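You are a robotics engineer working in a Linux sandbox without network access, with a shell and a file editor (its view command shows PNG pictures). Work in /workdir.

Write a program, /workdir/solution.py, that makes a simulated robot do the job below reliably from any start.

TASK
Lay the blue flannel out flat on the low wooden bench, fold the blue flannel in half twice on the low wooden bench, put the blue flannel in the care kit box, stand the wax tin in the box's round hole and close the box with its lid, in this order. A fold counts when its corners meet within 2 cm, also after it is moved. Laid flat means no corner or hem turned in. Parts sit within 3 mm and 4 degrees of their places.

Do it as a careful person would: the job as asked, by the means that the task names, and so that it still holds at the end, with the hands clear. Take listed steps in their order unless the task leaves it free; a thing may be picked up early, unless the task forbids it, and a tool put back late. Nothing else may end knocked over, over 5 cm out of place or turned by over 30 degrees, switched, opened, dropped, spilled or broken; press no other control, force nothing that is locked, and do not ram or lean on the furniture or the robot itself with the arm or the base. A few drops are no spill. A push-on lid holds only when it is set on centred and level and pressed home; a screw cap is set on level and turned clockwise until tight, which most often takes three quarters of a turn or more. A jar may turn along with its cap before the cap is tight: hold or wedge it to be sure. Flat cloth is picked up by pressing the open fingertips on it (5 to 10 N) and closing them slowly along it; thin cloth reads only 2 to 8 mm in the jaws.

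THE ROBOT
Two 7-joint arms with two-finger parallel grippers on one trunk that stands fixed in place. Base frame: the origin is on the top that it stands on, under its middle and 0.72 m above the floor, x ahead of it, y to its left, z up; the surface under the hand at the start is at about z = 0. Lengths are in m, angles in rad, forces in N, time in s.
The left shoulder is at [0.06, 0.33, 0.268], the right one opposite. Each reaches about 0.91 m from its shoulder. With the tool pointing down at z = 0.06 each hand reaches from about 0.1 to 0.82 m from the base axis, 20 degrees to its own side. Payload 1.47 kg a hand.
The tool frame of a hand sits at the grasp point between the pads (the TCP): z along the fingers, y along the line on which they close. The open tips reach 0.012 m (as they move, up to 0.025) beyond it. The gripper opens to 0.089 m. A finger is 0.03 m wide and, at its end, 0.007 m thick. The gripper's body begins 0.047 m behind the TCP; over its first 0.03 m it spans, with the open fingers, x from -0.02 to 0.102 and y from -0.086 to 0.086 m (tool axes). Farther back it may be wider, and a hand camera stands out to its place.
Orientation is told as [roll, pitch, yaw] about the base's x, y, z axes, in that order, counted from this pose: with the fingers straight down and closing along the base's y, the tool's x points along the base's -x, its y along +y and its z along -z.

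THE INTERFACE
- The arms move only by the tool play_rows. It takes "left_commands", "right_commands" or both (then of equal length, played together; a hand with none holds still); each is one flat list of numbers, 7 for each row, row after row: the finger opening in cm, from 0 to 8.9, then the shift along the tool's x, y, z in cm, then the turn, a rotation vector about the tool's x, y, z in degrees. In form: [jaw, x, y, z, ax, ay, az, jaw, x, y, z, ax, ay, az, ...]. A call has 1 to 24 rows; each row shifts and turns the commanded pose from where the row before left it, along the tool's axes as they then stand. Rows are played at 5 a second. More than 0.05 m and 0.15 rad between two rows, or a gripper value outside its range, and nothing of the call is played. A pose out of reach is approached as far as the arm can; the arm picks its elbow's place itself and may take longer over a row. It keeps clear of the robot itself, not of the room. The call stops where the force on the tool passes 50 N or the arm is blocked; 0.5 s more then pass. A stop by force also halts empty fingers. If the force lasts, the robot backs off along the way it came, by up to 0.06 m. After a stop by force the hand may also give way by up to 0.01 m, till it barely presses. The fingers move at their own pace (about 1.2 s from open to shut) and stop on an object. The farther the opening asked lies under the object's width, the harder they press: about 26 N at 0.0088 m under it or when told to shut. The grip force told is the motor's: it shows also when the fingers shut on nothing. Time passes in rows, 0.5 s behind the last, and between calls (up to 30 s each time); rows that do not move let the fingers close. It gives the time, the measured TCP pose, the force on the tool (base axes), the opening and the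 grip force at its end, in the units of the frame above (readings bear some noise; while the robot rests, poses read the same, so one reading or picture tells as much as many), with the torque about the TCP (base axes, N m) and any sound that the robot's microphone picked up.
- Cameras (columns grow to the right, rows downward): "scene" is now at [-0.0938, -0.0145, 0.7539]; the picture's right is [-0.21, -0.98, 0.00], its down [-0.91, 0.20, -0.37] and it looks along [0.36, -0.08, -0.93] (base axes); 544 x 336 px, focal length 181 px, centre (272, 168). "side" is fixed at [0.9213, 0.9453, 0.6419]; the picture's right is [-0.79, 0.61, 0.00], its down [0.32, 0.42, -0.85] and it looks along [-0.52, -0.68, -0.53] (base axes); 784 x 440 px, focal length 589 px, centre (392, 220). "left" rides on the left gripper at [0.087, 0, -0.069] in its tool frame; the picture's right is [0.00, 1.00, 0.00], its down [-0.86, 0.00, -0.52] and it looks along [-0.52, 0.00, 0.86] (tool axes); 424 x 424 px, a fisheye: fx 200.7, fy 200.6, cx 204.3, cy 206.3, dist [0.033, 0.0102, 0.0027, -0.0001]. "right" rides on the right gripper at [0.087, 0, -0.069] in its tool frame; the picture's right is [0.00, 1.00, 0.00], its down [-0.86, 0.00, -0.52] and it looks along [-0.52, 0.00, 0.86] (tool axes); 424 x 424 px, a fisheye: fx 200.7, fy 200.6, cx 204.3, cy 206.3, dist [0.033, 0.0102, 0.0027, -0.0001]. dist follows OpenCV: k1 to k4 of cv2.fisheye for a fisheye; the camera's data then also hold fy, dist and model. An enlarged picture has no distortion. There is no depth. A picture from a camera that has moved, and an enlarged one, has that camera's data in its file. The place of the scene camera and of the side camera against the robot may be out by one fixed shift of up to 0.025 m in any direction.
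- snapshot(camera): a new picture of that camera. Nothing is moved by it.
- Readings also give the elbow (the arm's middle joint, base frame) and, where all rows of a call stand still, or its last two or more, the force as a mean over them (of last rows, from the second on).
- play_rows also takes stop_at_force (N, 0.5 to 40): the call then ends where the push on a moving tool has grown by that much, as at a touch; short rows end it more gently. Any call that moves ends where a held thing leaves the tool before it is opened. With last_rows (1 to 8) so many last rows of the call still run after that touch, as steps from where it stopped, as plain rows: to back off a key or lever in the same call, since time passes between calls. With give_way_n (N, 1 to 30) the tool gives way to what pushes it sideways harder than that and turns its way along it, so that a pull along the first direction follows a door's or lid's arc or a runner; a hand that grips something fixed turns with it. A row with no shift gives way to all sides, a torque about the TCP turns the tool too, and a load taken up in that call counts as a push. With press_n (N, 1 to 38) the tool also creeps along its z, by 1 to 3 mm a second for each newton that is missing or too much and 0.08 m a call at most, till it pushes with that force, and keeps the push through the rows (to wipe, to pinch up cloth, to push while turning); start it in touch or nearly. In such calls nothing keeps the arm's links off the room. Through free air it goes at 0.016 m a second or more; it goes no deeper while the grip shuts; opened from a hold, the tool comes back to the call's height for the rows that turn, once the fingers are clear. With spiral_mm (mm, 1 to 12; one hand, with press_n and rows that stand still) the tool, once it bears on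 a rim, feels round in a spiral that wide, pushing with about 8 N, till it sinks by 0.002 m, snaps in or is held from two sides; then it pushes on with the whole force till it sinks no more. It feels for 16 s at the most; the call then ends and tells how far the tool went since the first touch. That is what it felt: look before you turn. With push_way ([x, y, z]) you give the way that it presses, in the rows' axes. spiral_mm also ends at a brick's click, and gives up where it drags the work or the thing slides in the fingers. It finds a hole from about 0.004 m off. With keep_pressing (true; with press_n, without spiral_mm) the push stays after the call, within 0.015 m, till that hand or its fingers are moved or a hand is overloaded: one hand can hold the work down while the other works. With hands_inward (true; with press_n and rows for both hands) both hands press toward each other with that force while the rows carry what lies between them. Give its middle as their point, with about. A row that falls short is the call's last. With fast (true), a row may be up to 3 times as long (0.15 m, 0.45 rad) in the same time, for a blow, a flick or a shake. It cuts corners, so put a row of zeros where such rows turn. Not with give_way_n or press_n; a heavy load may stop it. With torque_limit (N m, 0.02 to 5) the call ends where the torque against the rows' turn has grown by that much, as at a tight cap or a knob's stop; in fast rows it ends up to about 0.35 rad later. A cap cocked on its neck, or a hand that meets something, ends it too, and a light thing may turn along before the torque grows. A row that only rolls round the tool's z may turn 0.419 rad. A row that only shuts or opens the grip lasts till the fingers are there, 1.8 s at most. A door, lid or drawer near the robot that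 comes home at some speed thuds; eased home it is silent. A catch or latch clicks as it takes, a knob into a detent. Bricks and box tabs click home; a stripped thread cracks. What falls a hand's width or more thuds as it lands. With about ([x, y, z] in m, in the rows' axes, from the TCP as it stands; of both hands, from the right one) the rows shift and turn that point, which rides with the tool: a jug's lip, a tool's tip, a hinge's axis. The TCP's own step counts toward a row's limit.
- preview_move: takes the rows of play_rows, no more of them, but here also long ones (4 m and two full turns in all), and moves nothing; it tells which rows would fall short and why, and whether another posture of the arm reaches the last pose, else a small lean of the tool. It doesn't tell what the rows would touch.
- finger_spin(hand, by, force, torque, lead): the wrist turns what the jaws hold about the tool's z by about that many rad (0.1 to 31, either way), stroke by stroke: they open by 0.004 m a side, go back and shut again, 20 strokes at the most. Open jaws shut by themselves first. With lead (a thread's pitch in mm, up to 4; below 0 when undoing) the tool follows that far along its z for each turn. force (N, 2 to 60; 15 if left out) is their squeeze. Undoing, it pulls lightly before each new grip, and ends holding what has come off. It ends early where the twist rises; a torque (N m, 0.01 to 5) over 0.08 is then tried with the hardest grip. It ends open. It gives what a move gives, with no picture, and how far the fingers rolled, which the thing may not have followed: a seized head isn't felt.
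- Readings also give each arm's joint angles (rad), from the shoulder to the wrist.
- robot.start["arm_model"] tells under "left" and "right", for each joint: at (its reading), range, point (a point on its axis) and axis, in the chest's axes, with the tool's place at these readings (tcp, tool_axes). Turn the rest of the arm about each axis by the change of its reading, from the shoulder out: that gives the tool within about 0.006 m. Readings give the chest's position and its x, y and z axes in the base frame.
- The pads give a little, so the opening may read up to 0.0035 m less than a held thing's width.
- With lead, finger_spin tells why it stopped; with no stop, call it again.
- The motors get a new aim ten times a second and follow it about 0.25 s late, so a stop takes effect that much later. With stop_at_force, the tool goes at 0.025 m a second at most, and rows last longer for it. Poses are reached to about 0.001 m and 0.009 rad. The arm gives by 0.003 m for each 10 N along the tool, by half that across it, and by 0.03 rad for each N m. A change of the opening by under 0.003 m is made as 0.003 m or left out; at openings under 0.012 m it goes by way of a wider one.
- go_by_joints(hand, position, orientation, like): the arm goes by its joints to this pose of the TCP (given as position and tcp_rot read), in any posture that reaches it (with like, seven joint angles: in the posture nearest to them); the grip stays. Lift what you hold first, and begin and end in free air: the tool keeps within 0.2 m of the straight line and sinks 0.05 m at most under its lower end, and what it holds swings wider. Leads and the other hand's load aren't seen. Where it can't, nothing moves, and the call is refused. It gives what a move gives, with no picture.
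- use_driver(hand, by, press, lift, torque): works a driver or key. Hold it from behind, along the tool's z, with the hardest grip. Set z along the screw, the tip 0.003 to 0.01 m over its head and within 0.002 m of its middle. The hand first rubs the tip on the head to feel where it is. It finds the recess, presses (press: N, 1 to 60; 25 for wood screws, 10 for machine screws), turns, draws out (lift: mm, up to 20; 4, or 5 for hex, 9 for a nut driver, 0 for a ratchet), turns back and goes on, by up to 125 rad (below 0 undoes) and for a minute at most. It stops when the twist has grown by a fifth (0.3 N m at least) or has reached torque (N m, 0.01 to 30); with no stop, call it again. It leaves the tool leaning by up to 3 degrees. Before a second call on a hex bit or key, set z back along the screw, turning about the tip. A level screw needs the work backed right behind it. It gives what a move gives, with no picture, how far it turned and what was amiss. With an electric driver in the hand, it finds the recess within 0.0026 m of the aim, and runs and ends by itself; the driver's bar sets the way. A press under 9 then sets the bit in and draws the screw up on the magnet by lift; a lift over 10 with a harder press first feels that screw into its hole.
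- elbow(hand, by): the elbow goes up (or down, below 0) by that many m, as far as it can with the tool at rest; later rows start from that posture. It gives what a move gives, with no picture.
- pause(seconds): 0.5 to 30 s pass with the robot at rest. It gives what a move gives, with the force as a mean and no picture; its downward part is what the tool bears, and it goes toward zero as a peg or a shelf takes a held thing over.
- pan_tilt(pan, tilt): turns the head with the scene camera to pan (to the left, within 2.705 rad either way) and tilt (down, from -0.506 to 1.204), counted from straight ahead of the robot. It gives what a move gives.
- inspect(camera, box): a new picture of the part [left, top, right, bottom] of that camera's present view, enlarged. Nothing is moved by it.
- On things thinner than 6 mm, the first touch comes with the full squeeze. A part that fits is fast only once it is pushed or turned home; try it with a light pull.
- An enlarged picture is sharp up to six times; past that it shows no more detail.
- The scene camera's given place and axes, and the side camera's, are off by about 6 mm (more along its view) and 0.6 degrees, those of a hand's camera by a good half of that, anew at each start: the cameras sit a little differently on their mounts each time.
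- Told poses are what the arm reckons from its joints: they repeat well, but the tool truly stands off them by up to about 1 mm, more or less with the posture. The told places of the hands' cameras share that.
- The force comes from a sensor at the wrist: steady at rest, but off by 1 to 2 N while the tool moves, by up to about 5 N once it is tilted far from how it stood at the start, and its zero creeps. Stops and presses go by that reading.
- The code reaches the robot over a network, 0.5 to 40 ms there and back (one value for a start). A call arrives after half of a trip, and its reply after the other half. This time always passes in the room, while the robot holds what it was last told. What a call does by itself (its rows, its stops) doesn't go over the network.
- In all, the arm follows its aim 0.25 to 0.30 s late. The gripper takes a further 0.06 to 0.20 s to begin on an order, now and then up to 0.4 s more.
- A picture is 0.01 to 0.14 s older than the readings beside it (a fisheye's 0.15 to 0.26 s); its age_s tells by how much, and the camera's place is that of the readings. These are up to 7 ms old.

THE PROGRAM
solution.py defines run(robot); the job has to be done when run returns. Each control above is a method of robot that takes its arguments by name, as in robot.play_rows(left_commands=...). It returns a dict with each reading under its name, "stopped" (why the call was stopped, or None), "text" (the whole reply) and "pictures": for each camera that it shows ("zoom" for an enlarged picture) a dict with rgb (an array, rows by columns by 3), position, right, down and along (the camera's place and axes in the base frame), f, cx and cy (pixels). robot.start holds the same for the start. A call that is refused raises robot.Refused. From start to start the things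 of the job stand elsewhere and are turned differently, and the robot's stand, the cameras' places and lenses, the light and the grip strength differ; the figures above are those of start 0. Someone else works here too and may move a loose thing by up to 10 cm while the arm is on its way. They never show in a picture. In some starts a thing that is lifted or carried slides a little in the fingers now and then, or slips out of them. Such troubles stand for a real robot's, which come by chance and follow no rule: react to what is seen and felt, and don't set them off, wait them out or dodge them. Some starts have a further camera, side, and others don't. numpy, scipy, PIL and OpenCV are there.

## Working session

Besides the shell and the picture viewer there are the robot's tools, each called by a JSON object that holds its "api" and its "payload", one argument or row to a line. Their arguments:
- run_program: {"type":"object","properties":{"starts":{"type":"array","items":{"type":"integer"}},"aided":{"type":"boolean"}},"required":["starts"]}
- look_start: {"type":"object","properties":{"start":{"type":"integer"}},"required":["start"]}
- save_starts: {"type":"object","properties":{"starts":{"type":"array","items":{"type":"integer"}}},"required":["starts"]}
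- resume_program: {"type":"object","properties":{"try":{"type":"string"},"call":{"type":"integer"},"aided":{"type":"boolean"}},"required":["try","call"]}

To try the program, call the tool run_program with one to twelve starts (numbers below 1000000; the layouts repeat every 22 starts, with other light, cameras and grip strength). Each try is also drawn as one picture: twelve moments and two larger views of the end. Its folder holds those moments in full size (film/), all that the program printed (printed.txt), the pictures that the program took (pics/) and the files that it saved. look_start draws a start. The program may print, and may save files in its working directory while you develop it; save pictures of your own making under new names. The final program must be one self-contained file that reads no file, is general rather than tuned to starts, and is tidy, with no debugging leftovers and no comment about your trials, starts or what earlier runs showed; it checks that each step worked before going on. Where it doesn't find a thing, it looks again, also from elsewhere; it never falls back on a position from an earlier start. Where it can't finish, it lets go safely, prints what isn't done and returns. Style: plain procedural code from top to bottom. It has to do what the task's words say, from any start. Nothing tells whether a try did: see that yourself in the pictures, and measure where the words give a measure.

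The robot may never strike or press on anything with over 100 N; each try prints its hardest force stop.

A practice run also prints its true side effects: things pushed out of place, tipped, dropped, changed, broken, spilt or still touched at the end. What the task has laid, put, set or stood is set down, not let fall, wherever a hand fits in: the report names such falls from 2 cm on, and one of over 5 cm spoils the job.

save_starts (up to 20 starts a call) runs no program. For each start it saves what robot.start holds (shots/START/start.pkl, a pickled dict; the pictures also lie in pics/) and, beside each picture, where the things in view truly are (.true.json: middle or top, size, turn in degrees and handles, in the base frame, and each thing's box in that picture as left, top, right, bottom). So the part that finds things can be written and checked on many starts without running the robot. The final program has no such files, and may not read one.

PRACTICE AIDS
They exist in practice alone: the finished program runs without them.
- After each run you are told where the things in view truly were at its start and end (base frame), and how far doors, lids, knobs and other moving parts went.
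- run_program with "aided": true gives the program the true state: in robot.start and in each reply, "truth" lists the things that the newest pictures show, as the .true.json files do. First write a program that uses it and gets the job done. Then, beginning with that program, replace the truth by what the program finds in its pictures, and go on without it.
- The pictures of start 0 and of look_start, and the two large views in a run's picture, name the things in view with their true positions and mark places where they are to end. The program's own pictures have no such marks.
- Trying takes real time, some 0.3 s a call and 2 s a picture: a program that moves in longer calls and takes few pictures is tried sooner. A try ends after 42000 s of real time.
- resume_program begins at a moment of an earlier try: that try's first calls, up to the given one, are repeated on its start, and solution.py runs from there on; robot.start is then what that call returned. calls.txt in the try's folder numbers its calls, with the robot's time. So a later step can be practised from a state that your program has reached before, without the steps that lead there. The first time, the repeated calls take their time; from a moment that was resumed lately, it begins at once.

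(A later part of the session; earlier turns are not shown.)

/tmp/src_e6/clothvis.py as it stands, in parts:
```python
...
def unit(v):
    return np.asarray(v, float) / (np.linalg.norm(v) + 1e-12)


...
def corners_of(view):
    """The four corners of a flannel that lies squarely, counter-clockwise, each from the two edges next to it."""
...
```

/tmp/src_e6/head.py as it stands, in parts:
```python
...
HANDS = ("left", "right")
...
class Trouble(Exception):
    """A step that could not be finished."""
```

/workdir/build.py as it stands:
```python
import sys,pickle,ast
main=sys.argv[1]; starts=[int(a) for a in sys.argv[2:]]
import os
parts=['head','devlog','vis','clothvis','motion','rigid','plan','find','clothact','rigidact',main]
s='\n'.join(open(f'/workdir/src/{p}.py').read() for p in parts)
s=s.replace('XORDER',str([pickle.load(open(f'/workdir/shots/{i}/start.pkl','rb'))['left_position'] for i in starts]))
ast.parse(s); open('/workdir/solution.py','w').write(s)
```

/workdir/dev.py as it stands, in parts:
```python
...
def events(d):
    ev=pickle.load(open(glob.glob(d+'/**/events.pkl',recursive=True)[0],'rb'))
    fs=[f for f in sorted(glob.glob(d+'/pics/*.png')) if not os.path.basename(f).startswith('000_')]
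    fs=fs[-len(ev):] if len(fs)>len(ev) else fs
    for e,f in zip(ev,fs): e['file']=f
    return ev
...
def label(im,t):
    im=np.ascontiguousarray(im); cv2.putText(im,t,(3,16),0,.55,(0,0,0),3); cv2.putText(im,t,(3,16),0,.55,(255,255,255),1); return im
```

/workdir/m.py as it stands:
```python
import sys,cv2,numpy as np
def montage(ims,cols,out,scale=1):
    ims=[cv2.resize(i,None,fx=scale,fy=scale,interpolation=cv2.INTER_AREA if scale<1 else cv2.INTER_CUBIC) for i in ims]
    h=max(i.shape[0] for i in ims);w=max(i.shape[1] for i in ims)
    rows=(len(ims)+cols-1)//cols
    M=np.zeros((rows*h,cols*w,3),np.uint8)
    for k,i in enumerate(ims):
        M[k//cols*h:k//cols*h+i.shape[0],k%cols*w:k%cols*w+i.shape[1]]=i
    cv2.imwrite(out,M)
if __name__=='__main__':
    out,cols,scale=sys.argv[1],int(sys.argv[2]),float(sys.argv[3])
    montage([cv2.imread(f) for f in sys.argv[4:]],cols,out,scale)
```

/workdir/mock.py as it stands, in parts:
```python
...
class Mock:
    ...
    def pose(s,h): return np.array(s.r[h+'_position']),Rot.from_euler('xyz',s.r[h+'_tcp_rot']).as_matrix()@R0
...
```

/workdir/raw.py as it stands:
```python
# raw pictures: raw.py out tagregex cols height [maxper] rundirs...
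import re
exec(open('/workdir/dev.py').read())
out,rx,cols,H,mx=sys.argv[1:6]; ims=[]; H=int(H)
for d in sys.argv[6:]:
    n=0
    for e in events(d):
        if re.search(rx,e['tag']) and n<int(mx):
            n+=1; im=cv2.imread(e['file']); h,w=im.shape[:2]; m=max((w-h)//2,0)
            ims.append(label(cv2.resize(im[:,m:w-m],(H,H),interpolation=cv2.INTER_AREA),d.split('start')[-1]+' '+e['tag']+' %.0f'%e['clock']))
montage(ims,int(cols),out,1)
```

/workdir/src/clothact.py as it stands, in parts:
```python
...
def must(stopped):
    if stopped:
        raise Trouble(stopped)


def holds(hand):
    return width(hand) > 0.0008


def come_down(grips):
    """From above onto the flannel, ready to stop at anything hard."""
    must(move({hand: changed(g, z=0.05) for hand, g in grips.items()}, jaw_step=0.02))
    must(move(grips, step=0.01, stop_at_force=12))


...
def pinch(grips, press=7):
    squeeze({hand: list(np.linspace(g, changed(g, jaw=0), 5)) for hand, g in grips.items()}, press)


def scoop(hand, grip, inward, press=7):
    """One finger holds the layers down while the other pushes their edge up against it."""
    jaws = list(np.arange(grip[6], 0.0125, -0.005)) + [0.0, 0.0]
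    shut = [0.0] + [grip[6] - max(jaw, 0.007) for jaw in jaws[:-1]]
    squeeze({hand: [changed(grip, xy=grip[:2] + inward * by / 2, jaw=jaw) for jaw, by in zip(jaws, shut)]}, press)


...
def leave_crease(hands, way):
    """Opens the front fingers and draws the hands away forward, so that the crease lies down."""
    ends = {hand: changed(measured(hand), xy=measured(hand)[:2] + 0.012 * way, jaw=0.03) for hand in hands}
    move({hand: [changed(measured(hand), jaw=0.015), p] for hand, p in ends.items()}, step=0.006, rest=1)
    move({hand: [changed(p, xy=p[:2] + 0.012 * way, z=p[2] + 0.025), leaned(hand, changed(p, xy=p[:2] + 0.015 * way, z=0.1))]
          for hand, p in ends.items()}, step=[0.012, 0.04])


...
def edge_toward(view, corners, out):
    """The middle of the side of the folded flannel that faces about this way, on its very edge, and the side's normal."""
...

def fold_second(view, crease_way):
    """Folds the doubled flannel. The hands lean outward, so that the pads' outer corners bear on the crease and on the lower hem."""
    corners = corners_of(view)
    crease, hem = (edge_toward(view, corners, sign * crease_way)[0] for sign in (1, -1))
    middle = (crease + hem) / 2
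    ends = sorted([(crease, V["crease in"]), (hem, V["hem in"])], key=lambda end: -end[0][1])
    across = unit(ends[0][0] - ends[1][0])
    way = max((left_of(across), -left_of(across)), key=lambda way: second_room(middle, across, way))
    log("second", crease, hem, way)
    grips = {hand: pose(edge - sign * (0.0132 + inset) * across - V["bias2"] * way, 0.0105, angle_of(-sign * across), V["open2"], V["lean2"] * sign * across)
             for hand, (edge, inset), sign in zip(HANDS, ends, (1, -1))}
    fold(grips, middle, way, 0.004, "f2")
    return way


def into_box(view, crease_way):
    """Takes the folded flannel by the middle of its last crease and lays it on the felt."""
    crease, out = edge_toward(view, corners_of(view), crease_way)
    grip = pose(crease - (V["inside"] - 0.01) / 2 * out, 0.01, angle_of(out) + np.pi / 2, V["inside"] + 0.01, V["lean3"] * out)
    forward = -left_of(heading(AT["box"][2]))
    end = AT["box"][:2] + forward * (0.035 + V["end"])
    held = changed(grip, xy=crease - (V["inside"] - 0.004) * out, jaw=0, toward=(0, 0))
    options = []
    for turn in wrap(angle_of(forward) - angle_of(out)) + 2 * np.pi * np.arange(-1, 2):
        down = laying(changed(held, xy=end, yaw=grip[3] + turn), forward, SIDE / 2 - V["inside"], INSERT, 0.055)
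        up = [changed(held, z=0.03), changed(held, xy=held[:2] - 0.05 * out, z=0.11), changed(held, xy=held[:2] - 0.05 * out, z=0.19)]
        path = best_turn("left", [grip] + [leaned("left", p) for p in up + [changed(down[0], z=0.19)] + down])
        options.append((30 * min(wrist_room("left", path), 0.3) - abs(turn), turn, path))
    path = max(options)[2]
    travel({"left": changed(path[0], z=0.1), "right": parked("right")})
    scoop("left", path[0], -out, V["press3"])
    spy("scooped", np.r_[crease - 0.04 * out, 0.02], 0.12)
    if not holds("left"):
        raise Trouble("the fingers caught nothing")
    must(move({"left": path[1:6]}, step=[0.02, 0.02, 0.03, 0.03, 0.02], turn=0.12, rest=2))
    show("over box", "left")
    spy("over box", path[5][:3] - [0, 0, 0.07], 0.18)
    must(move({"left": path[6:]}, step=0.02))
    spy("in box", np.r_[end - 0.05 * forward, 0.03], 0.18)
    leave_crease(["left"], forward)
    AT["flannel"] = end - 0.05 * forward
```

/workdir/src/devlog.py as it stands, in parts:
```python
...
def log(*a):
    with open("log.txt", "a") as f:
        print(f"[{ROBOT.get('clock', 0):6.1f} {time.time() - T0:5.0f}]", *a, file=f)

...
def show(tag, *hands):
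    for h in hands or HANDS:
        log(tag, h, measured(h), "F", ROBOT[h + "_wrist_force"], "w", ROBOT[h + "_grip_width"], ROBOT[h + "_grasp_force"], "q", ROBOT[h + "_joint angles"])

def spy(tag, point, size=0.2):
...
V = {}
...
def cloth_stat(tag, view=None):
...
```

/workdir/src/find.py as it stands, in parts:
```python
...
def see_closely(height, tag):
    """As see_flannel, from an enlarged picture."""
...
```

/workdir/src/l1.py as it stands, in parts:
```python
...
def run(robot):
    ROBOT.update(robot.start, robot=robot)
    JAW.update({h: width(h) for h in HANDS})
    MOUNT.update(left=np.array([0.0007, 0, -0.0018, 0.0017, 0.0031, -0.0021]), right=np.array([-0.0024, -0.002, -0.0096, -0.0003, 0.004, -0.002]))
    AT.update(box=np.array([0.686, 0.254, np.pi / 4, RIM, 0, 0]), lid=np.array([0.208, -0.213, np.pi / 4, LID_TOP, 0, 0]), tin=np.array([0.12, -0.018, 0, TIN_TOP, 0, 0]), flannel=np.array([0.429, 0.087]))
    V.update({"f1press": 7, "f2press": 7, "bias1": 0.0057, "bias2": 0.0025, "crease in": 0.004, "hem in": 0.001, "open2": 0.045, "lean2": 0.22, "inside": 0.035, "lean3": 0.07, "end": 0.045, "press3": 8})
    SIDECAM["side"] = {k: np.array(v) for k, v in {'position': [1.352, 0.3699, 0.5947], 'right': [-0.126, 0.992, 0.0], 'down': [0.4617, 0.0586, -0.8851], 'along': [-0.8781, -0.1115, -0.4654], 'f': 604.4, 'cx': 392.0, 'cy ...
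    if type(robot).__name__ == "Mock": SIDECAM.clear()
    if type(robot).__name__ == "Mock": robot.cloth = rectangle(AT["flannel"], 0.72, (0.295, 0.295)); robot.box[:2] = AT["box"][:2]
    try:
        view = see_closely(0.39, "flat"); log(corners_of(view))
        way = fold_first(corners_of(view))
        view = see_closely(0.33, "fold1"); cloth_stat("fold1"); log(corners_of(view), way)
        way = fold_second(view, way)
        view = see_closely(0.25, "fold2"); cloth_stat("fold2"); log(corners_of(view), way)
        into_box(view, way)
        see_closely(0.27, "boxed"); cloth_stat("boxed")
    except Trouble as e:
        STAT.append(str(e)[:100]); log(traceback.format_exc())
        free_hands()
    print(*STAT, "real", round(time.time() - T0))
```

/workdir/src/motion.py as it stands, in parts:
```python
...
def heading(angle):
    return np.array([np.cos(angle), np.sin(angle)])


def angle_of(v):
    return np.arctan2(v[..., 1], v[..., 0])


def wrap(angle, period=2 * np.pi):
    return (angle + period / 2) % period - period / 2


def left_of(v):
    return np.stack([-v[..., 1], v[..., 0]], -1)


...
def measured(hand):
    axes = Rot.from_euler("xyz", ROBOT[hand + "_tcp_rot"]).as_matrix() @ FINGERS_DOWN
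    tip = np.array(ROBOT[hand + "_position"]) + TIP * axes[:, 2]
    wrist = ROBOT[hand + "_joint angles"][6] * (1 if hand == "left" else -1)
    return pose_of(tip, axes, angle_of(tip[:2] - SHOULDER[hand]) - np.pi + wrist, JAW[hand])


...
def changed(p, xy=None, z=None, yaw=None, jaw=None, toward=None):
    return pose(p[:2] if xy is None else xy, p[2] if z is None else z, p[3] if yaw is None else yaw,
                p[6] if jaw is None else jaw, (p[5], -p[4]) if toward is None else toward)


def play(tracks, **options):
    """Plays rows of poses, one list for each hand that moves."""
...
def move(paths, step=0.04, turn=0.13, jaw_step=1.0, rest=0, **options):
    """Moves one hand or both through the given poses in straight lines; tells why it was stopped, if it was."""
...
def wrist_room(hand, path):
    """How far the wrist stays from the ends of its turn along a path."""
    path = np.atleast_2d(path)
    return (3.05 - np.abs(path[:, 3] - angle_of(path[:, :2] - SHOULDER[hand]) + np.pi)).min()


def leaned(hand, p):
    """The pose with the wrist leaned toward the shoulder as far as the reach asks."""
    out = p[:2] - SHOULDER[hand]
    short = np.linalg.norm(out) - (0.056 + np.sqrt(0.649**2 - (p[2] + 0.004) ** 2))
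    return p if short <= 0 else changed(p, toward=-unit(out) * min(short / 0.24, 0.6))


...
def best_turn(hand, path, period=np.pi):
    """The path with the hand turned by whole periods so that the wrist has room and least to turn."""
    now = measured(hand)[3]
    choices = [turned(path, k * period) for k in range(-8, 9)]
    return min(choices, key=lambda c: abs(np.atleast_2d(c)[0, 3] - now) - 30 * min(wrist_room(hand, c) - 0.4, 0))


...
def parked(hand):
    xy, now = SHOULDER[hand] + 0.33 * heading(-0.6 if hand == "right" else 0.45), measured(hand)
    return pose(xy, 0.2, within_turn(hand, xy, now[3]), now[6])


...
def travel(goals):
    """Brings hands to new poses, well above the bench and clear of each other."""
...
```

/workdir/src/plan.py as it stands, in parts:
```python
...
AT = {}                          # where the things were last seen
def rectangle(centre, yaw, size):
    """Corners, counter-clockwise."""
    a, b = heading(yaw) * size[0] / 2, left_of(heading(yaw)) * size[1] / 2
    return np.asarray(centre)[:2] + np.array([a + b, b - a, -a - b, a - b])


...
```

View /tmp/a.png

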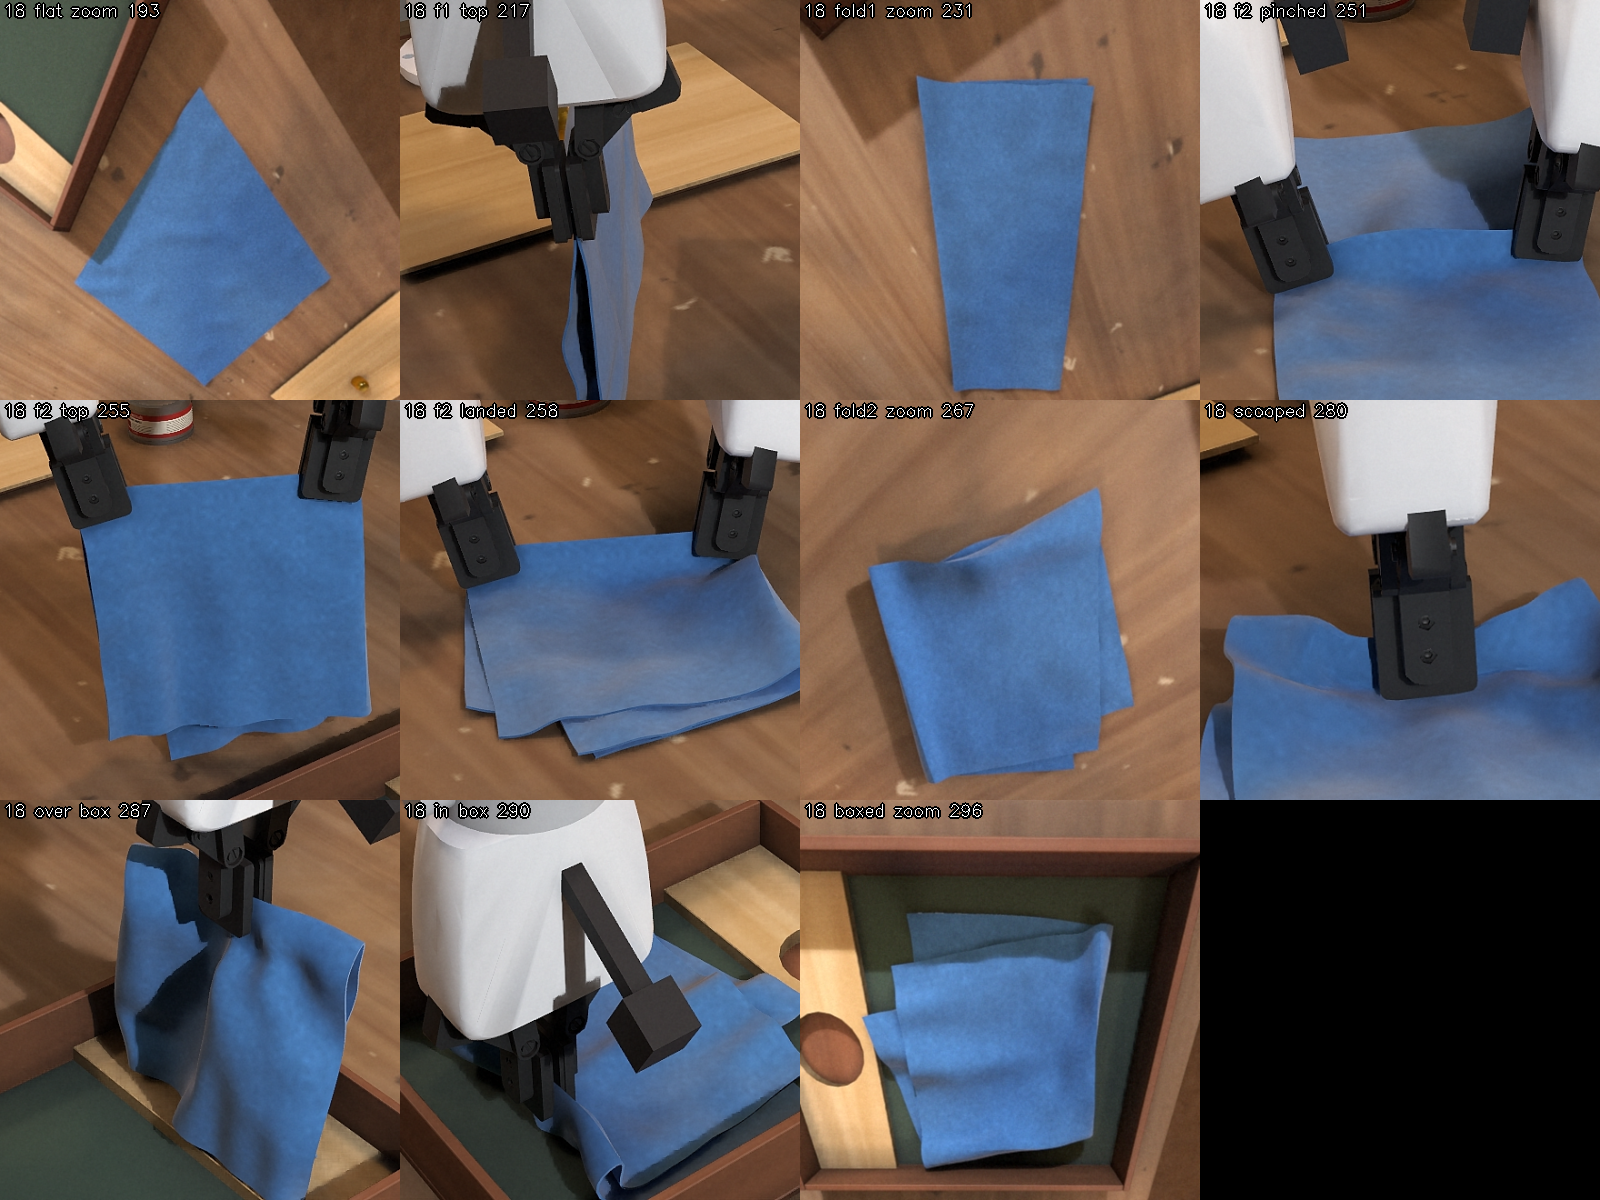

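```bash
cd /workdir && python3 - <<'E'
exec(open('/workdir/dev.py').read())
ev=events('runs/010_start18')
ims=[]
for e in ev:
    if e['tag'] in('f1 pinched','f2 landed','scooped','in box'):
        im=cv2.imread(e['file']); print(im.shape); ims.append(label(cv2.resize(im,(784,440)),e['tag']))
montage(ims,2,'/tmp/a.png',1)
E
grep -hE "f1 top|f1 landed|fold1 true" runs/008_*/log.txt | cut -c1-200
```

```text
(440, 784, 3)
(440, 784, 3)
(440, 784, 3)
(440, 784, 3)
[ 240.9  2165] f1 top true [[0.213, 0.105, 0.03], [0.417, 0.317, 0.03], [0.417, 0.326, 0.026], [0.21, 0.115, 0.028]] 0.176 0.08
[ 244.7  2213] f1 landed true [[0.281, 0.043, 0.002], [0.483, 0.255, 0.003], [0.485, 0.264, 0.005], [0.281, 0.048, 0.006]] 0.024 0.49
[ 254.2  2250] fold1 true [[0.281, 0.043, 0.002], [0.483, 0.255, 0.003], [0.485, 0.264, 0.004], [0.281, 0.048, 0.007]] 0.51 0.013
[ 209.6  1954] f1 top true [[0.383, -0.131, 0.031], [0.605, 0.062, 0.029], [0.606, 0.07, 0.027], [0.379, -0.12, 0.03]] 0.178 0.07
[ 213.1  1990] f1 landed true [[0.328, -0.069, 0.002], [0.55, 0.127, 0.005], [0.553, 0.133, 0.003], [0.329, -0.064, 0.001]] 0.024 0.5
[ 222.2  2029] fold1 true [[0.328, -0.069, 0.002], [0.55, 0.126, 0.005], [0.553, 0.133, 0.003], [0.329, -0.064, 0.001]] 0.51 0.013
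[ 129.3  1196] f1 top true [[0.373, -0.087, 0.03], [0.576, 0.12, 0.032], [0.574, 0.135, 0.029], [0.371, -0.077, 0.029]] 0.177 0.11
[ 132.9  1254] f1 landed true [[0.305, -0.027, 0.003], [0.503, 0.194, 0.009], [0.507, 0.201, 0.005], [0.307, -0.02, 0.001]] 0.024 0.49
[ 142.4  1302] fold1 true [[0.305, -0.027, 0.003], [0.503, 0.193, 0.009], [0.507, 0.201, 0.006], [0.307, -0.02, 0.001]] 0.5 0.013
```

View /tmp/a.png

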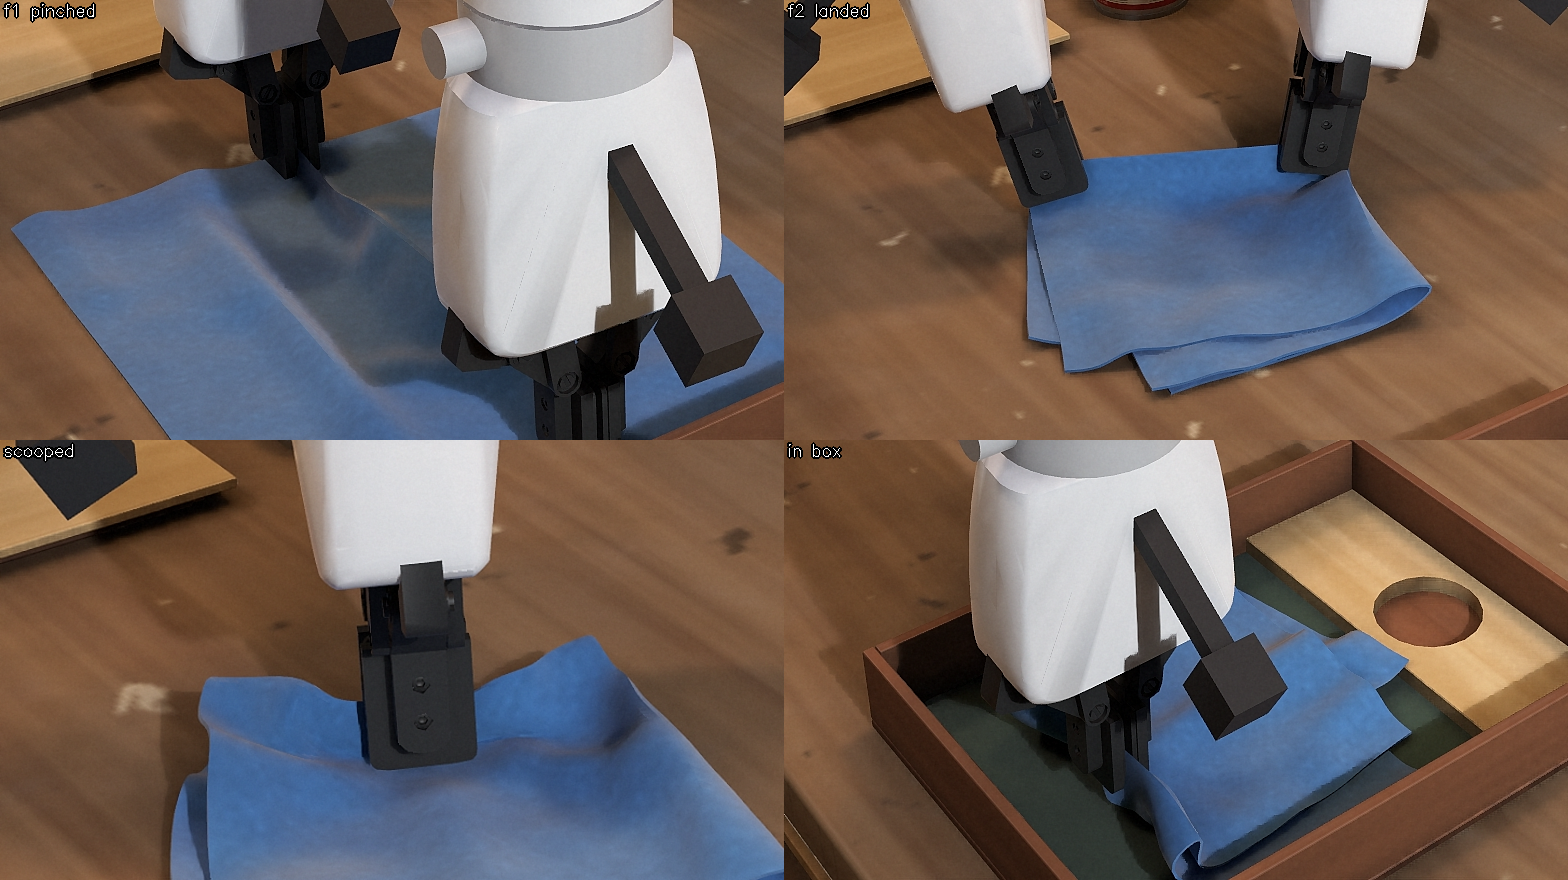

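```bash
cd /workdir && grep -nE "snapshot|inspect" runs/010_start18/calls.txt | tail -16 | tr '\n' ';'; python3 - <<'E'
s=open('src/clothact.py').read()
s=s.replace('''def fold_second(view''','''def stroke(paths, press):
    """Slides shut fingertips over the flannel, from the first pose of each path to the second."""
    travel({hand: changed(paths[hand][0], z=0.08) if hand in paths else parked(hand) for hand in HANDS})
    come_down({hand: path[0] for hand, path in paths.items()})
    play({hand: [path[0]] * 4 + list(np.linspace(path[0], path[1], 6)[1:]) + [path[1]] for hand, path in paths.items()}, press_n=press)
    spy("stroked", np.r_[np.mean([path[1][:2] for path in paths.values()], 0), 0.01], 0.17)
    move({hand: changed(measured(hand), z=0.08) for hand in paths})


def bare_hem(view, crease_way):
    """Slides the upper layer a little toward the crease, which bares the lower layer's hem."""
    hem, out = edge_toward(view, corners_of(view), -crease_way)
    stroke({"left": best_turn("left", [pose(hem - k * out, 0.007, angle_of(out) + np.pi / 2, 0) for k in (V["stroke at"], V["stroke at"] + V["stroke"])])}, 3)


def fold_second(view''')
open('src/clothact.py','w').write(s)
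s=open('src/l1.py').read()
i=s.index('        view = see_closely(0.39'); j=s.index('    except Trouble')
s=s[:i]+'''        way = np.array([-0.3315, 0.9434]); AT["flannel"] = np.array([0.4, 0.08])
        V.update({"stroke at": 0.02, "stroke": 0.014, "hem in": -0.001, "lean2": 0.25, "inside": 0.042})
        if type(robot).__name__ == "Mock": robot.cloth = rectangle(AT["flannel"], 0.33, (0.295, 0.148))
        view = see_closely(0.33, "fold1"); cloth_stat("fold1")
        bare_hem(view, way)
        view = see_closely(0.33, "bared"); cloth_stat("bared"); log(corners_of(view), way)
        way = fold_second(view, way)
        view = see_closely(0.25, "fold2"); d, o = cloth_stat("fold2"); log(corners_of(view), way)
        if d[-1] < 0.03:
            into_box(view, way)
            see_closely(0.27, "boxed"); cloth_stat("boxed")
'''+s[j:]
open('src/l2.py','w').write(s)
E
python3 build.py l2 && python3 mock.py 18
```

```text
114:114 193.1 s inspect;122:122 212.7 s inspect;124:124 217.2 s inspect;126:126 221.1 s inspect;132:132 230.8 s snapshot;133:133 230.8 s inspect;141:141 250.6 s inspect;143:143 254.6 s inspect;145:145 258.1 s inspect;151:151 267.3 s snapshot;152:152 267.4 s inspect;159:159 279.7 s inspect;162:162 287.3 s inspect;164:164 290.3 s inspect;169:169 296.4 s snapshot;170:170 296.5 s inspect;fold1[148 148 295 295 330 330] o0.99 z10
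 bared[148 148 295 295 330 330] o0.99 z10
 l2.5/r2.5 fold2[148 148 150 150 211 211] o0.99 z10
 real 1
18 clock 35
```

{"api": "resume_program", "payload": {
  "try": "010_start18",
  "call": 133,
  "aided": true
}}

```text
start 18: the program ran to its end; ended at 305 s after 48 calls; force stops 0; side effects: none; picture: runs/011_start18/film.png
truly, at the start (base frame, m): blue flannel middle [0.408, 0.036, 0.02], its own corners [[0.391, -0.051, 0.009], [0.468, 0.023, 0.003], [0.429, 0.147, 0.001], [0.32, -0.008, 0.003]], 30% lying open; low wooden bench top [0.297, 0.17, 0.0], turned 45.0 degrees; care kit box inside top [0.711, 0.23, 0.005], turned 45.0 degrees; red wax tin middle [0.12, -0.018, 0.016], turned 53.0 degrees; maple box lid middle [0.208, -0.213, 0.018], turned -135.0 degrees
truly, at the end (base frame, m): blue flannel middle [0.706, 0.229, 0.011], its own corners [[0.713, 0.328, 0.012], [0.687, 0.322, 0.014], [0.675, 0.323, 0.01], [0.672, 0.322, 0.007]], 27% lying open; low wooden bench top [0.297, 0.17, 0.0], turned 45.0 degrees; care kit box inside top [0.711, 0.23, 0.005], turned 45.0 degrees; red wax tin middle [0.12, -0.018, 0.016], turned 53.0 degrees; maple box lid middle [0.208, -0.213, 0.018], turned -135.0 degrees; care kit box middle [0.686, 0.254, 0.022], turned 45.0 degrees
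fold1[  5   9 292 296 298 302] o0.52 z14
 bared[  5   9 288 291 293 297] o0.51 z12
 l3.7/r5.9 fold2[ 5 12 13 16 18 18] o0.27 z23
 l4.0 boxed[ 4 13 17 27 38 42] o0.27 z34
 real 952
```

```bash
cd /workdir; d=$(ls -d runs/* | tail -1); python3 raw.py /tmp/a.png "bared zoom|fold2 zoom|boxed zoom|stroked|f2|scoop|box$" 4 380 20 $d; grep -E "true|pinched|lifted|second|over box" $d/log.txt | cut -c1-150
```

```text
[ 231.6   253] fold1 true [[0.279, -0.033, 0.001], [0.559, 0.062, 0.007], [0.563, 0.069, 0.002], [0.281, -0.028, 0.001]] 0.52 0.014
[ 239.6   308] stroked true [[0.284, -0.031, 0.001], [0.554, 0.063, 0.006], [0.559, 0.069, 0.002], [0.286, -0.026, 0.001]] 0.014 0.5
[ 244.6   334] bared true [[0.282, -0.032, 0.001], [0.557, 0.064, 0.007], [0.561, 0.07, 0.002], [0.284, -0.027, 0.001]] 0.51 0.012
[ 244.6   334] second [0.3706 0.1577] [0.4206 0.0182] [-0.9414 -0.3374]
[ 257.5   431] pinched left [ 0.3815  0.1398  0.0045 -1.2241 -0.2356 -0.0924  0.    ] F [-1.1, 0.7, 7.8] w 0.0037 27.7 q [0.047, 0.065, 0.503, 2.731, 
[ 257.5   431] pinched right [ 0.4213  0.0337  0.0067 -4.3678  0.2332  0.0785  0.    ] F [0.3, -0.9, 7.7] w 0.0059 22.4 q [0.525, 0.415, 0.201, 2.169,
[ 257.5   432] f2 pinched true [[0.298, -0.024, 0.002], [0.542, 0.061, 0.006], [0.548, 0.065, 0.002], [0.297, -0.021, 0.001]] 0.025 0.46
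[ 261.5   497] lifted left [ 0.5205  0.1969  0.1672 -1.225  -0.2399 -0.0864  0.    ] F [1.1, -3.3, -0.7] w 0.0037 28.1 q [-0.148, -0.024, 0.337, 2.222
[ 261.5   497] lifted right [ 0.5588  0.0856  0.1643 -4.3665  0.2375  0.0991  0.    ] F [-1.4, 2.8, 0.2] w 0.0043 17.8 q [0.504, 0.607, 0.14, 1.347, 0
[ 261.5   498] f2 top true [[0.55, 0.082, 0.029], [0.583, 0.083, 0.043], [0.568, 0.083, 0.025], [0.563, 0.083, 0.026]] 0.182 0.07
[ 265.0   555] f2 landed true [[0.466, 0.036, 0.001], [0.474, 0.033, 0.008], [0.482, 0.041, 0.003], [0.48, 0.046, 0.001]] 0.03 0.25
[ 275.5   602] fold2 true [[0.466, 0.036, 0.001], [0.475, 0.033, 0.009], [0.483, 0.042, 0.003], [0.481, 0.046, 0.001]] 0.27 0.023
[ 288.5   721] pinched left [ 0.3512  0.0718  0.0024 -4.4021  0.0188 -0.0685  0.    ] F [-2.4, -0.9, 7.8] w 0.004 9.8 q [0.806, 0.136, -0.065, 2.581, 
[ 288.5   722] scooped true [[0.467, 0.039, 0.001], [0.476, 0.039, 0.008], [0.484, 0.046, 0.003], [0.482, 0.05, 0.001]] 0.029 0.22
[ 296.2   856] over box left [ 0.6277  0.3129  0.1308 -2.353   0.     -0.      0.    ] F [0.1, -0.3, -1.2] w 0.0037 9.5 q [0.365, 0.421, -0.389, 1.733
[ 296.2   858] over box true [[0.704, 0.338, 0.009], [0.651, 0.359, 0.015], [0.641, 0.35, 0.015], [0.651, 0.341, 0.015]] 0.157 0.1
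[ 298.9   908] in box true [[0.713, 0.328, 0.011], [0.687, 0.321, 0.014], [0.675, 0.322, 0.01], [0.672, 0.321, 0.007]] 0.048 0.24
[ 305.4   952] boxed true [[0.713, 0.328, 0.012], [0.687, 0.322, 0.014], [0.675, 0.323, 0.01], [0.672, 0.322, 0.007]] 0.27 0.034
```

View /tmp/a.png

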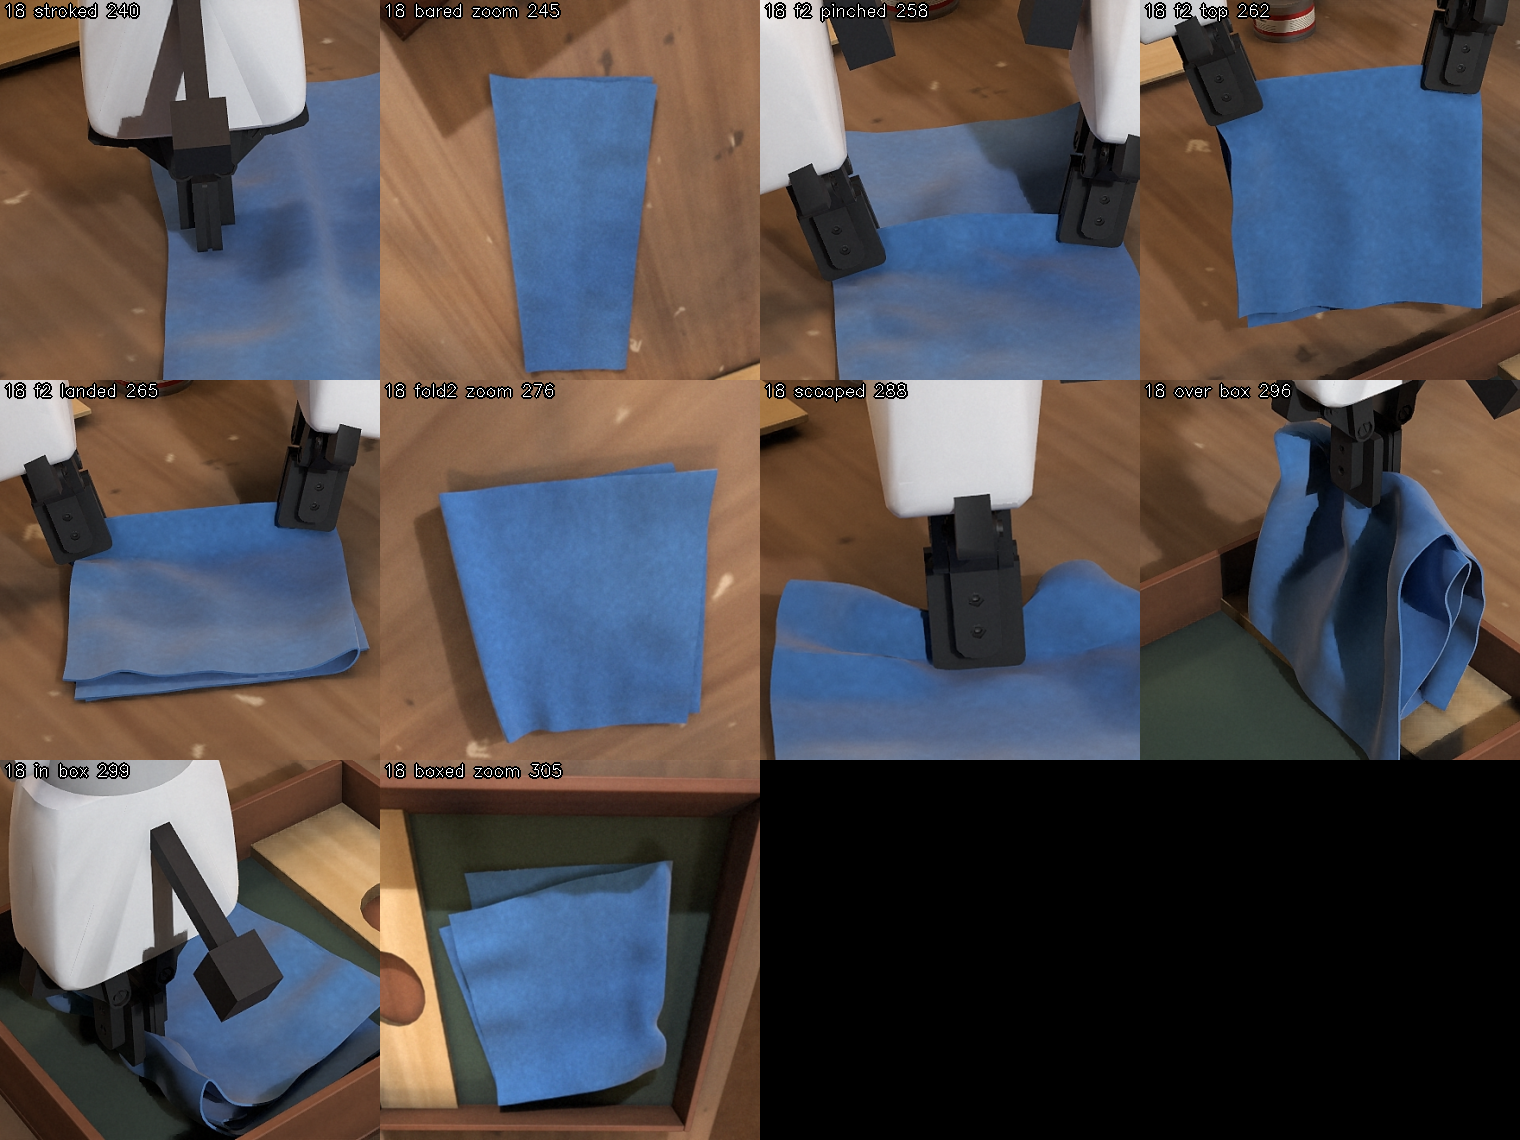

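```bash
cd /workdir && grep -E "inspect" runs/011_start18/calls.txt | tail -6 | tr '\n' ';'; python3 - <<'E'
s=open('src/clothact.py').read()
i=s.index('def into_box(')
s=s[:i]+'''def into_box(view, crease_way, first_way):
    """Takes the folded flannel by its last crease and lays it on the felt."""
    corners = corners_of(view)
    crease, out = edge_toward(view, corners, crease_way)
    aside = left_of(out) * -np.sign(left_of(out) @ first_way)
    forward = -left_of(heading(AT["box"][2]))
    point, hang = crease + V["shift"] * aside, V["hang3"]
    end = AT["box"][:2] + forward * (0.035 + V["end"]) + V["shift"] * left_of(forward) * (left_of(out) @ aside)
    if V["mode"] == "diamond":
        point, out = corners[(corners @ (out - aside)).argmax()], unit(out - aside)
        diagonal = unit(forward - heading(AT["box"][2]))
        end, forward = AT["box"][:2] + 0.035 * forward + V["end"] * diagonal, diagonal
    grip = pose(point - (V["inside"] - 0.01) / 2 * out, 0.01, angle_of(out) + np.pi / 2, V["inside"] + 0.01, V["lean3"] * out)
    held = changed(grip, xy=point - (V["inside"] - 0.004) * out, jaw=0, toward=(0, 0))
    if V["mode"] == "flute":
        grip = pose(point - 0.017 * out, 0.013, angle_of(out), 0.05, 0.2 * out)
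        held = changed(grip, jaw=0, toward=(0, 0))
    options = []
    for turn in wrap(angle_of(forward) - angle_of(out)) + 2 * np.pi * np.arange(-1, 2):
        down = [changed(held, xy=end - behind * forward, z=z, yaw=grip[3] + turn, toward=lean * forward) for behind, z, lean in V["lay"]]
        top = max(hang + 0.065, down[0][2])
        up = [changed(held, z=0.03), changed(held, xy=held[:2] - 0.4 * hang * out, z=hang - 0.02), changed(held, xy=held[:2] - 0.4 * hang * out, z=top)]
        path = best_turn("left", [grip] + [leaned("left", p) for p in up + [changed(down[0], z=top)] + down])
        options.append((30 * min(wrist_room("left", path), 0.3) - abs(turn), turn, path))
    path = max(options)[2]
    travel({"left": changed(path[0], z=0.1), "right": parked("right")})
    if V["mode"] == "flute":
        pinch({"left": path[0]}, V["press3"])
    else:
        scoop("left", path[0], -out, V["press3"])
    spy("scooped", np.r_[point - 0.04 * out, 0.02], 0.12)
    if not holds("left"):
        raise Trouble("the fingers caught nothing")
    must(move({"left": path[1:5]}, step=[0.02, 0.02, 0.03, 0.03], turn=0.12, rest=2))
    show("over box", "left")
    spy("over box", path[4][:3] - [0, 0, 0.08], 0.2)
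    must(move({"left": path[5:]}, step=0.02))
    spy("in box", np.r_[end - 0.05 * forward, 0.03], 0.18)
    leave_crease(["left"], forward)
    AT["flannel"] = end - 0.05 * forward
'''
s=s.replace('''    move({hand: [changed(p, xy=p[:2] + 0.012 * way, z=p[2] + 0.025), leaned(hand, changed(p, xy=p[:2] + 0.015 * way, z=0.1))]
          for hand, p in ends.items()}, step=[0.012, 0.04])''','''    move({hand: [changed(p, xy=p[:2] + V["iron"] * way), leaned(hand, changed(p, xy=p[:2] + V["iron"] * way, z=0.1))]
          for hand, p in ends.items()}, step=[0.008, 0.03])''').replace('''xy=measured(hand)[:2] + 0.012 * way, jaw=0.03)''','''xy=measured(hand)[:2] + 0.005 * way, jaw=0.015)''').replace('''    move({hand: [changed(measured(hand), jaw=0.015), p] for hand, p in ends.items()}, step=0.006, rest=1)''','''    move(ends, rest=2)''')
open('src/clothact.py','w').write(s)
s=open('src/l1.py').read()
i=s.index('        view = see_closely(0.39'); j=s.index('    except Trouble')
s=s[:i]+'''        first = np.array([-0.3315, 0.9434]); way = np.array([-0.9414, -0.3374]); AT["flannel"] = np.array([0.39, 0.08])
        V.update({"inside": 0.042, "mode": "scoop", "shift": 0.0, "hang3": 0.14, "end": 0.055, "iron": 0.02,
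                  "lay": ((0.19, 0.17, 0), (0.125, 0.135, 0), (0.03, 0.03, 0), (0, 0.015, 0))})
        V.update(XVAR)
        if type(robot).__name__ == "Mock": robot.cloth = rectangle(AT["flannel"], 0.33, (0.148, 0.148))
        view = see_closely(0.25, "fold2")
        into_box(view, way, first)
        see_closely(0.27, "boxed"); cloth_stat("boxed")
'''+s[j:]
open('src/l3.py','w').write(s)
s=open('build.py').read()
s=s.replace("ast.parse(s)","s=s.replace('XVAR',os.environ.get('VAR','{}'))\nast.parse(s)")
open('build.py','w').write(s)
E
cat > /tmp/v1 <<'E'
{}
E
cat > /tmp/v2 <<'E'
{"shift":0.03}
E
cat > /tmp/v3 <<'E'
{"mode":"diamond","inside":0.045,"hang3":0.19,"end":0.075,"lay":((0.26,0.235,0),(0.175,0.185,0),(0.03,0.03,0),(0,0.015,0))}
E
cat > /tmp/v4 <<'E'
{"mode":"flute"}
E
for v in 1 2 3 4; do VAR=$(cat /tmp/v$v) python3 build.py l3 && python3 mock.py 18; done; VAR=$(cat /tmp/v1) python3 build.py l3
```

```text
156 265.0 s inspect;163 275.6 s inspect;170 288.5 s inspect;173 296.2 s inspect;175 299.0 s inspect;181 305.4 s inspect;l2.5 boxed[150 150 150 150 212 212] o0.99 z10
 real 1
18 clock 26
l2.5 boxed[150 150 150 150 212 212] o0.99 z10
 real 1
18 clock 26
l2.5 boxed[150 150 150 150 212 212] o0.99 z10
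 real 1
18 clock 27
l2.5 boxed[150 150 150 150 212 212] o0.99 z10
 real 1
18 clock 25
```

{"api": "resume_program", "payload": {
  "try": "011_start18",
  "call": 163,
  "aided": true
}}

```text
start 18: the program ran to its end; ended at 305 s after 20 calls; force stops 0; side effects: none; picture: runs/012_start18/film.png
truly, at the start (base frame, m): blue flannel middle [0.408, 0.036, 0.02], its own corners [[0.391, -0.051, 0.009], [0.468, 0.023, 0.003], [0.429, 0.147, 0.001], [0.32, -0.008, 0.003]], 30% lying open; low wooden bench top [0.297, 0.17, 0.0], turned 45.0 degrees; care kit box inside top [0.711, 0.23, 0.005], turned 45.0 degrees; red wax tin middle [0.12, -0.018, 0.016], turned 53.0 degrees; maple box lid middle [0.208, -0.213, 0.018], turned -135.0 degrees
truly, at the end (base frame, m): blue flannel middle [0.728, 0.214, 0.012], its own corners [[0.748, 0.304, 0.007], [0.722, 0.31, 0.015], [0.717, 0.313, 0.01], [0.716, 0.314, 0.006]], 25% lying open; low wooden bench top [0.297, 0.17, 0.0], turned 45.0 degrees; care kit box inside top [0.712, 0.229, 0.005], turned 45.0 degrees; red wax tin middle [0.12, -0.018, 0.016], turned 53.0 degrees; maple box lid middle [0.208, -0.213, 0.018], turned -135.0 degrees; care kit box middle [0.687, 0.253, 0.022], turned 45.0 degrees
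l3.7 boxed[ 4  8 12 28 32 34] o0.25 z37
 real 650
```

```bash
cd /workdir; VAR=$(cat /tmp/v2) python3 build.py l3
```

```text
(no output)
```

{"api": "resume_program", "payload": {
  "try": "011_start18",
  "call": 163,
  "aided": true
}}

```text
start 18: the program ran to its end; ended at 307 s after 20 calls; force stops 0; side effects: none; picture: runs/013_start18/film.png
truly, at the start (base frame, m): blue flannel middle [0.408, 0.036, 0.02], its own corners [[0.391, -0.051, 0.009], [0.468, 0.023, 0.003], [0.429, 0.147, 0.001], [0.32, -0.008, 0.003]], 30% lying open; low wooden bench top [0.297, 0.17, 0.0], turned 45.0 degrees; care kit box inside top [0.711, 0.23, 0.005], turned 45.0 degrees; red wax tin middle [0.12, -0.018, 0.016], turned 53.0 degrees; maple box lid middle [0.208, -0.213, 0.018], turned -135.0 degrees
truly, at the end (base frame, m): blue flannel middle [0.721, 0.235, 0.013], its own corners [[0.722, 0.313, 0.008], [0.736, 0.325, 0.016], [0.725, 0.339, 0.008], [0.716, 0.334, 0.007]], 26% lying open; low wooden bench top [0.297, 0.17, 0.0], turned 45.0 degrees; care kit box inside top [0.712, 0.228, 0.005], turned 45.0 degrees; red wax tin middle [0.12, -0.018, 0.016], turned 53.0 degrees; maple box lid middle [0.208, -0.213, 0.018], turned -135.0 degrees; care kit box middle [0.687, 0.253, 0.022], turned 45.0 degrees
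l3.7 boxed[10 20 20 22 24 26] o0.26 z35
 real 286
```

```bash
cd /workdir; VAR=$(cat /tmp/v3) python3 build.py l3
```

```text
(no output)
```

{"api": "resume_program", "payload": {
  "try": "011_start18",
  "call": 163,
  "aided": true
}}

```text
start 18: the program ran to its end; ended at 308 s after 20 calls; force stops 0; side effects: none; picture: runs/014_start18/film.png
truly, at the start (base frame, m): blue flannel middle [0.408, 0.036, 0.02], its own corners [[0.391, -0.051, 0.009], [0.468, 0.023, 0.003], [0.429, 0.147, 0.001], [0.32, -0.008, 0.003]], 30% lying open; low wooden bench top [0.297, 0.17, 0.0], turned 45.0 degrees; care kit box inside top [0.711, 0.23, 0.005], turned 45.0 degrees; red wax tin middle [0.12, -0.018, 0.016], turned 53.0 degrees; maple box lid middle [0.208, -0.213, 0.018], turned -135.0 degrees
truly, at the end (base frame, m): blue flannel middle [0.717, 0.187, 0.012], its own corners [[0.739, 0.278, 0.006], [0.712, 0.283, 0.013], [0.716, 0.289, 0.007], [0.728, 0.285, 0.007]], 24% lying open; low wooden bench top [0.297, 0.17, 0.0], turned 45.0 degrees; care kit box inside top [0.711, 0.23, 0.005], turned 45.0 degrees; red wax tin middle [0.12, -0.018, 0.016], turned 53.0 degrees; maple box lid middle [0.208, -0.213, 0.018], turned -135.0 degrees; care kit box middle [0.686, 0.254, 0.022], turned 45.0 degrees
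l4.0 boxed[ 9 13 13 17 26 28] o0.24 z45
 real 249
```

```bash
cd /workdir; VAR=$(cat /tmp/v4) python3 build.py l3
```

```text
(no output)
```

{"api": "resume_program", "payload": {
  "try": "011_start18",
  "call": 163,
  "aided": true
}}

```text
start 18: the program ran to its end; ended at 313 s after 25 calls; force stops 0; side effects: none; picture: runs/015_start18/film.png
truly, at the start (base frame, m): blue flannel middle [0.408, 0.036, 0.02], its own corners [[0.391, -0.051, 0.009], [0.468, 0.023, 0.003], [0.429, 0.147, 0.001], [0.32, -0.008, 0.003]], 30% lying open; low wooden bench top [0.297, 0.17, 0.0], turned 45.0 degrees; care kit box inside top [0.711, 0.23, 0.005], turned 45.0 degrees; red wax tin middle [0.12, -0.018, 0.016], turned 53.0 degrees; maple box lid middle [0.208, -0.213, 0.018], turned -135.0 degrees
truly, at the end (base frame, m): blue flannel middle [0.668, 0.231, 0.023], its own corners [[0.668, 0.281, 0.006], [0.73, 0.312, 0.006], [0.538, 0.268, 0.015], [0.573, 0.152, 0.034]], 30% lying open; low wooden bench top [0.297, 0.17, 0.0], turned 45.0 degrees; care kit box inside top [0.711, 0.23, 0.005], turned 45.0 degrees; red wax tin middle [0.12, -0.018, 0.016], turned 53.0 degrees; maple box lid middle [0.208, -0.213, 0.018], turned -135.0 degrees; care kit box middle [0.686, 0.254, 0.022], turned 45.0 degrees
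l2.5 boxed[ 69 123 131 163 197 226] o0.30 z64
 real 352
```

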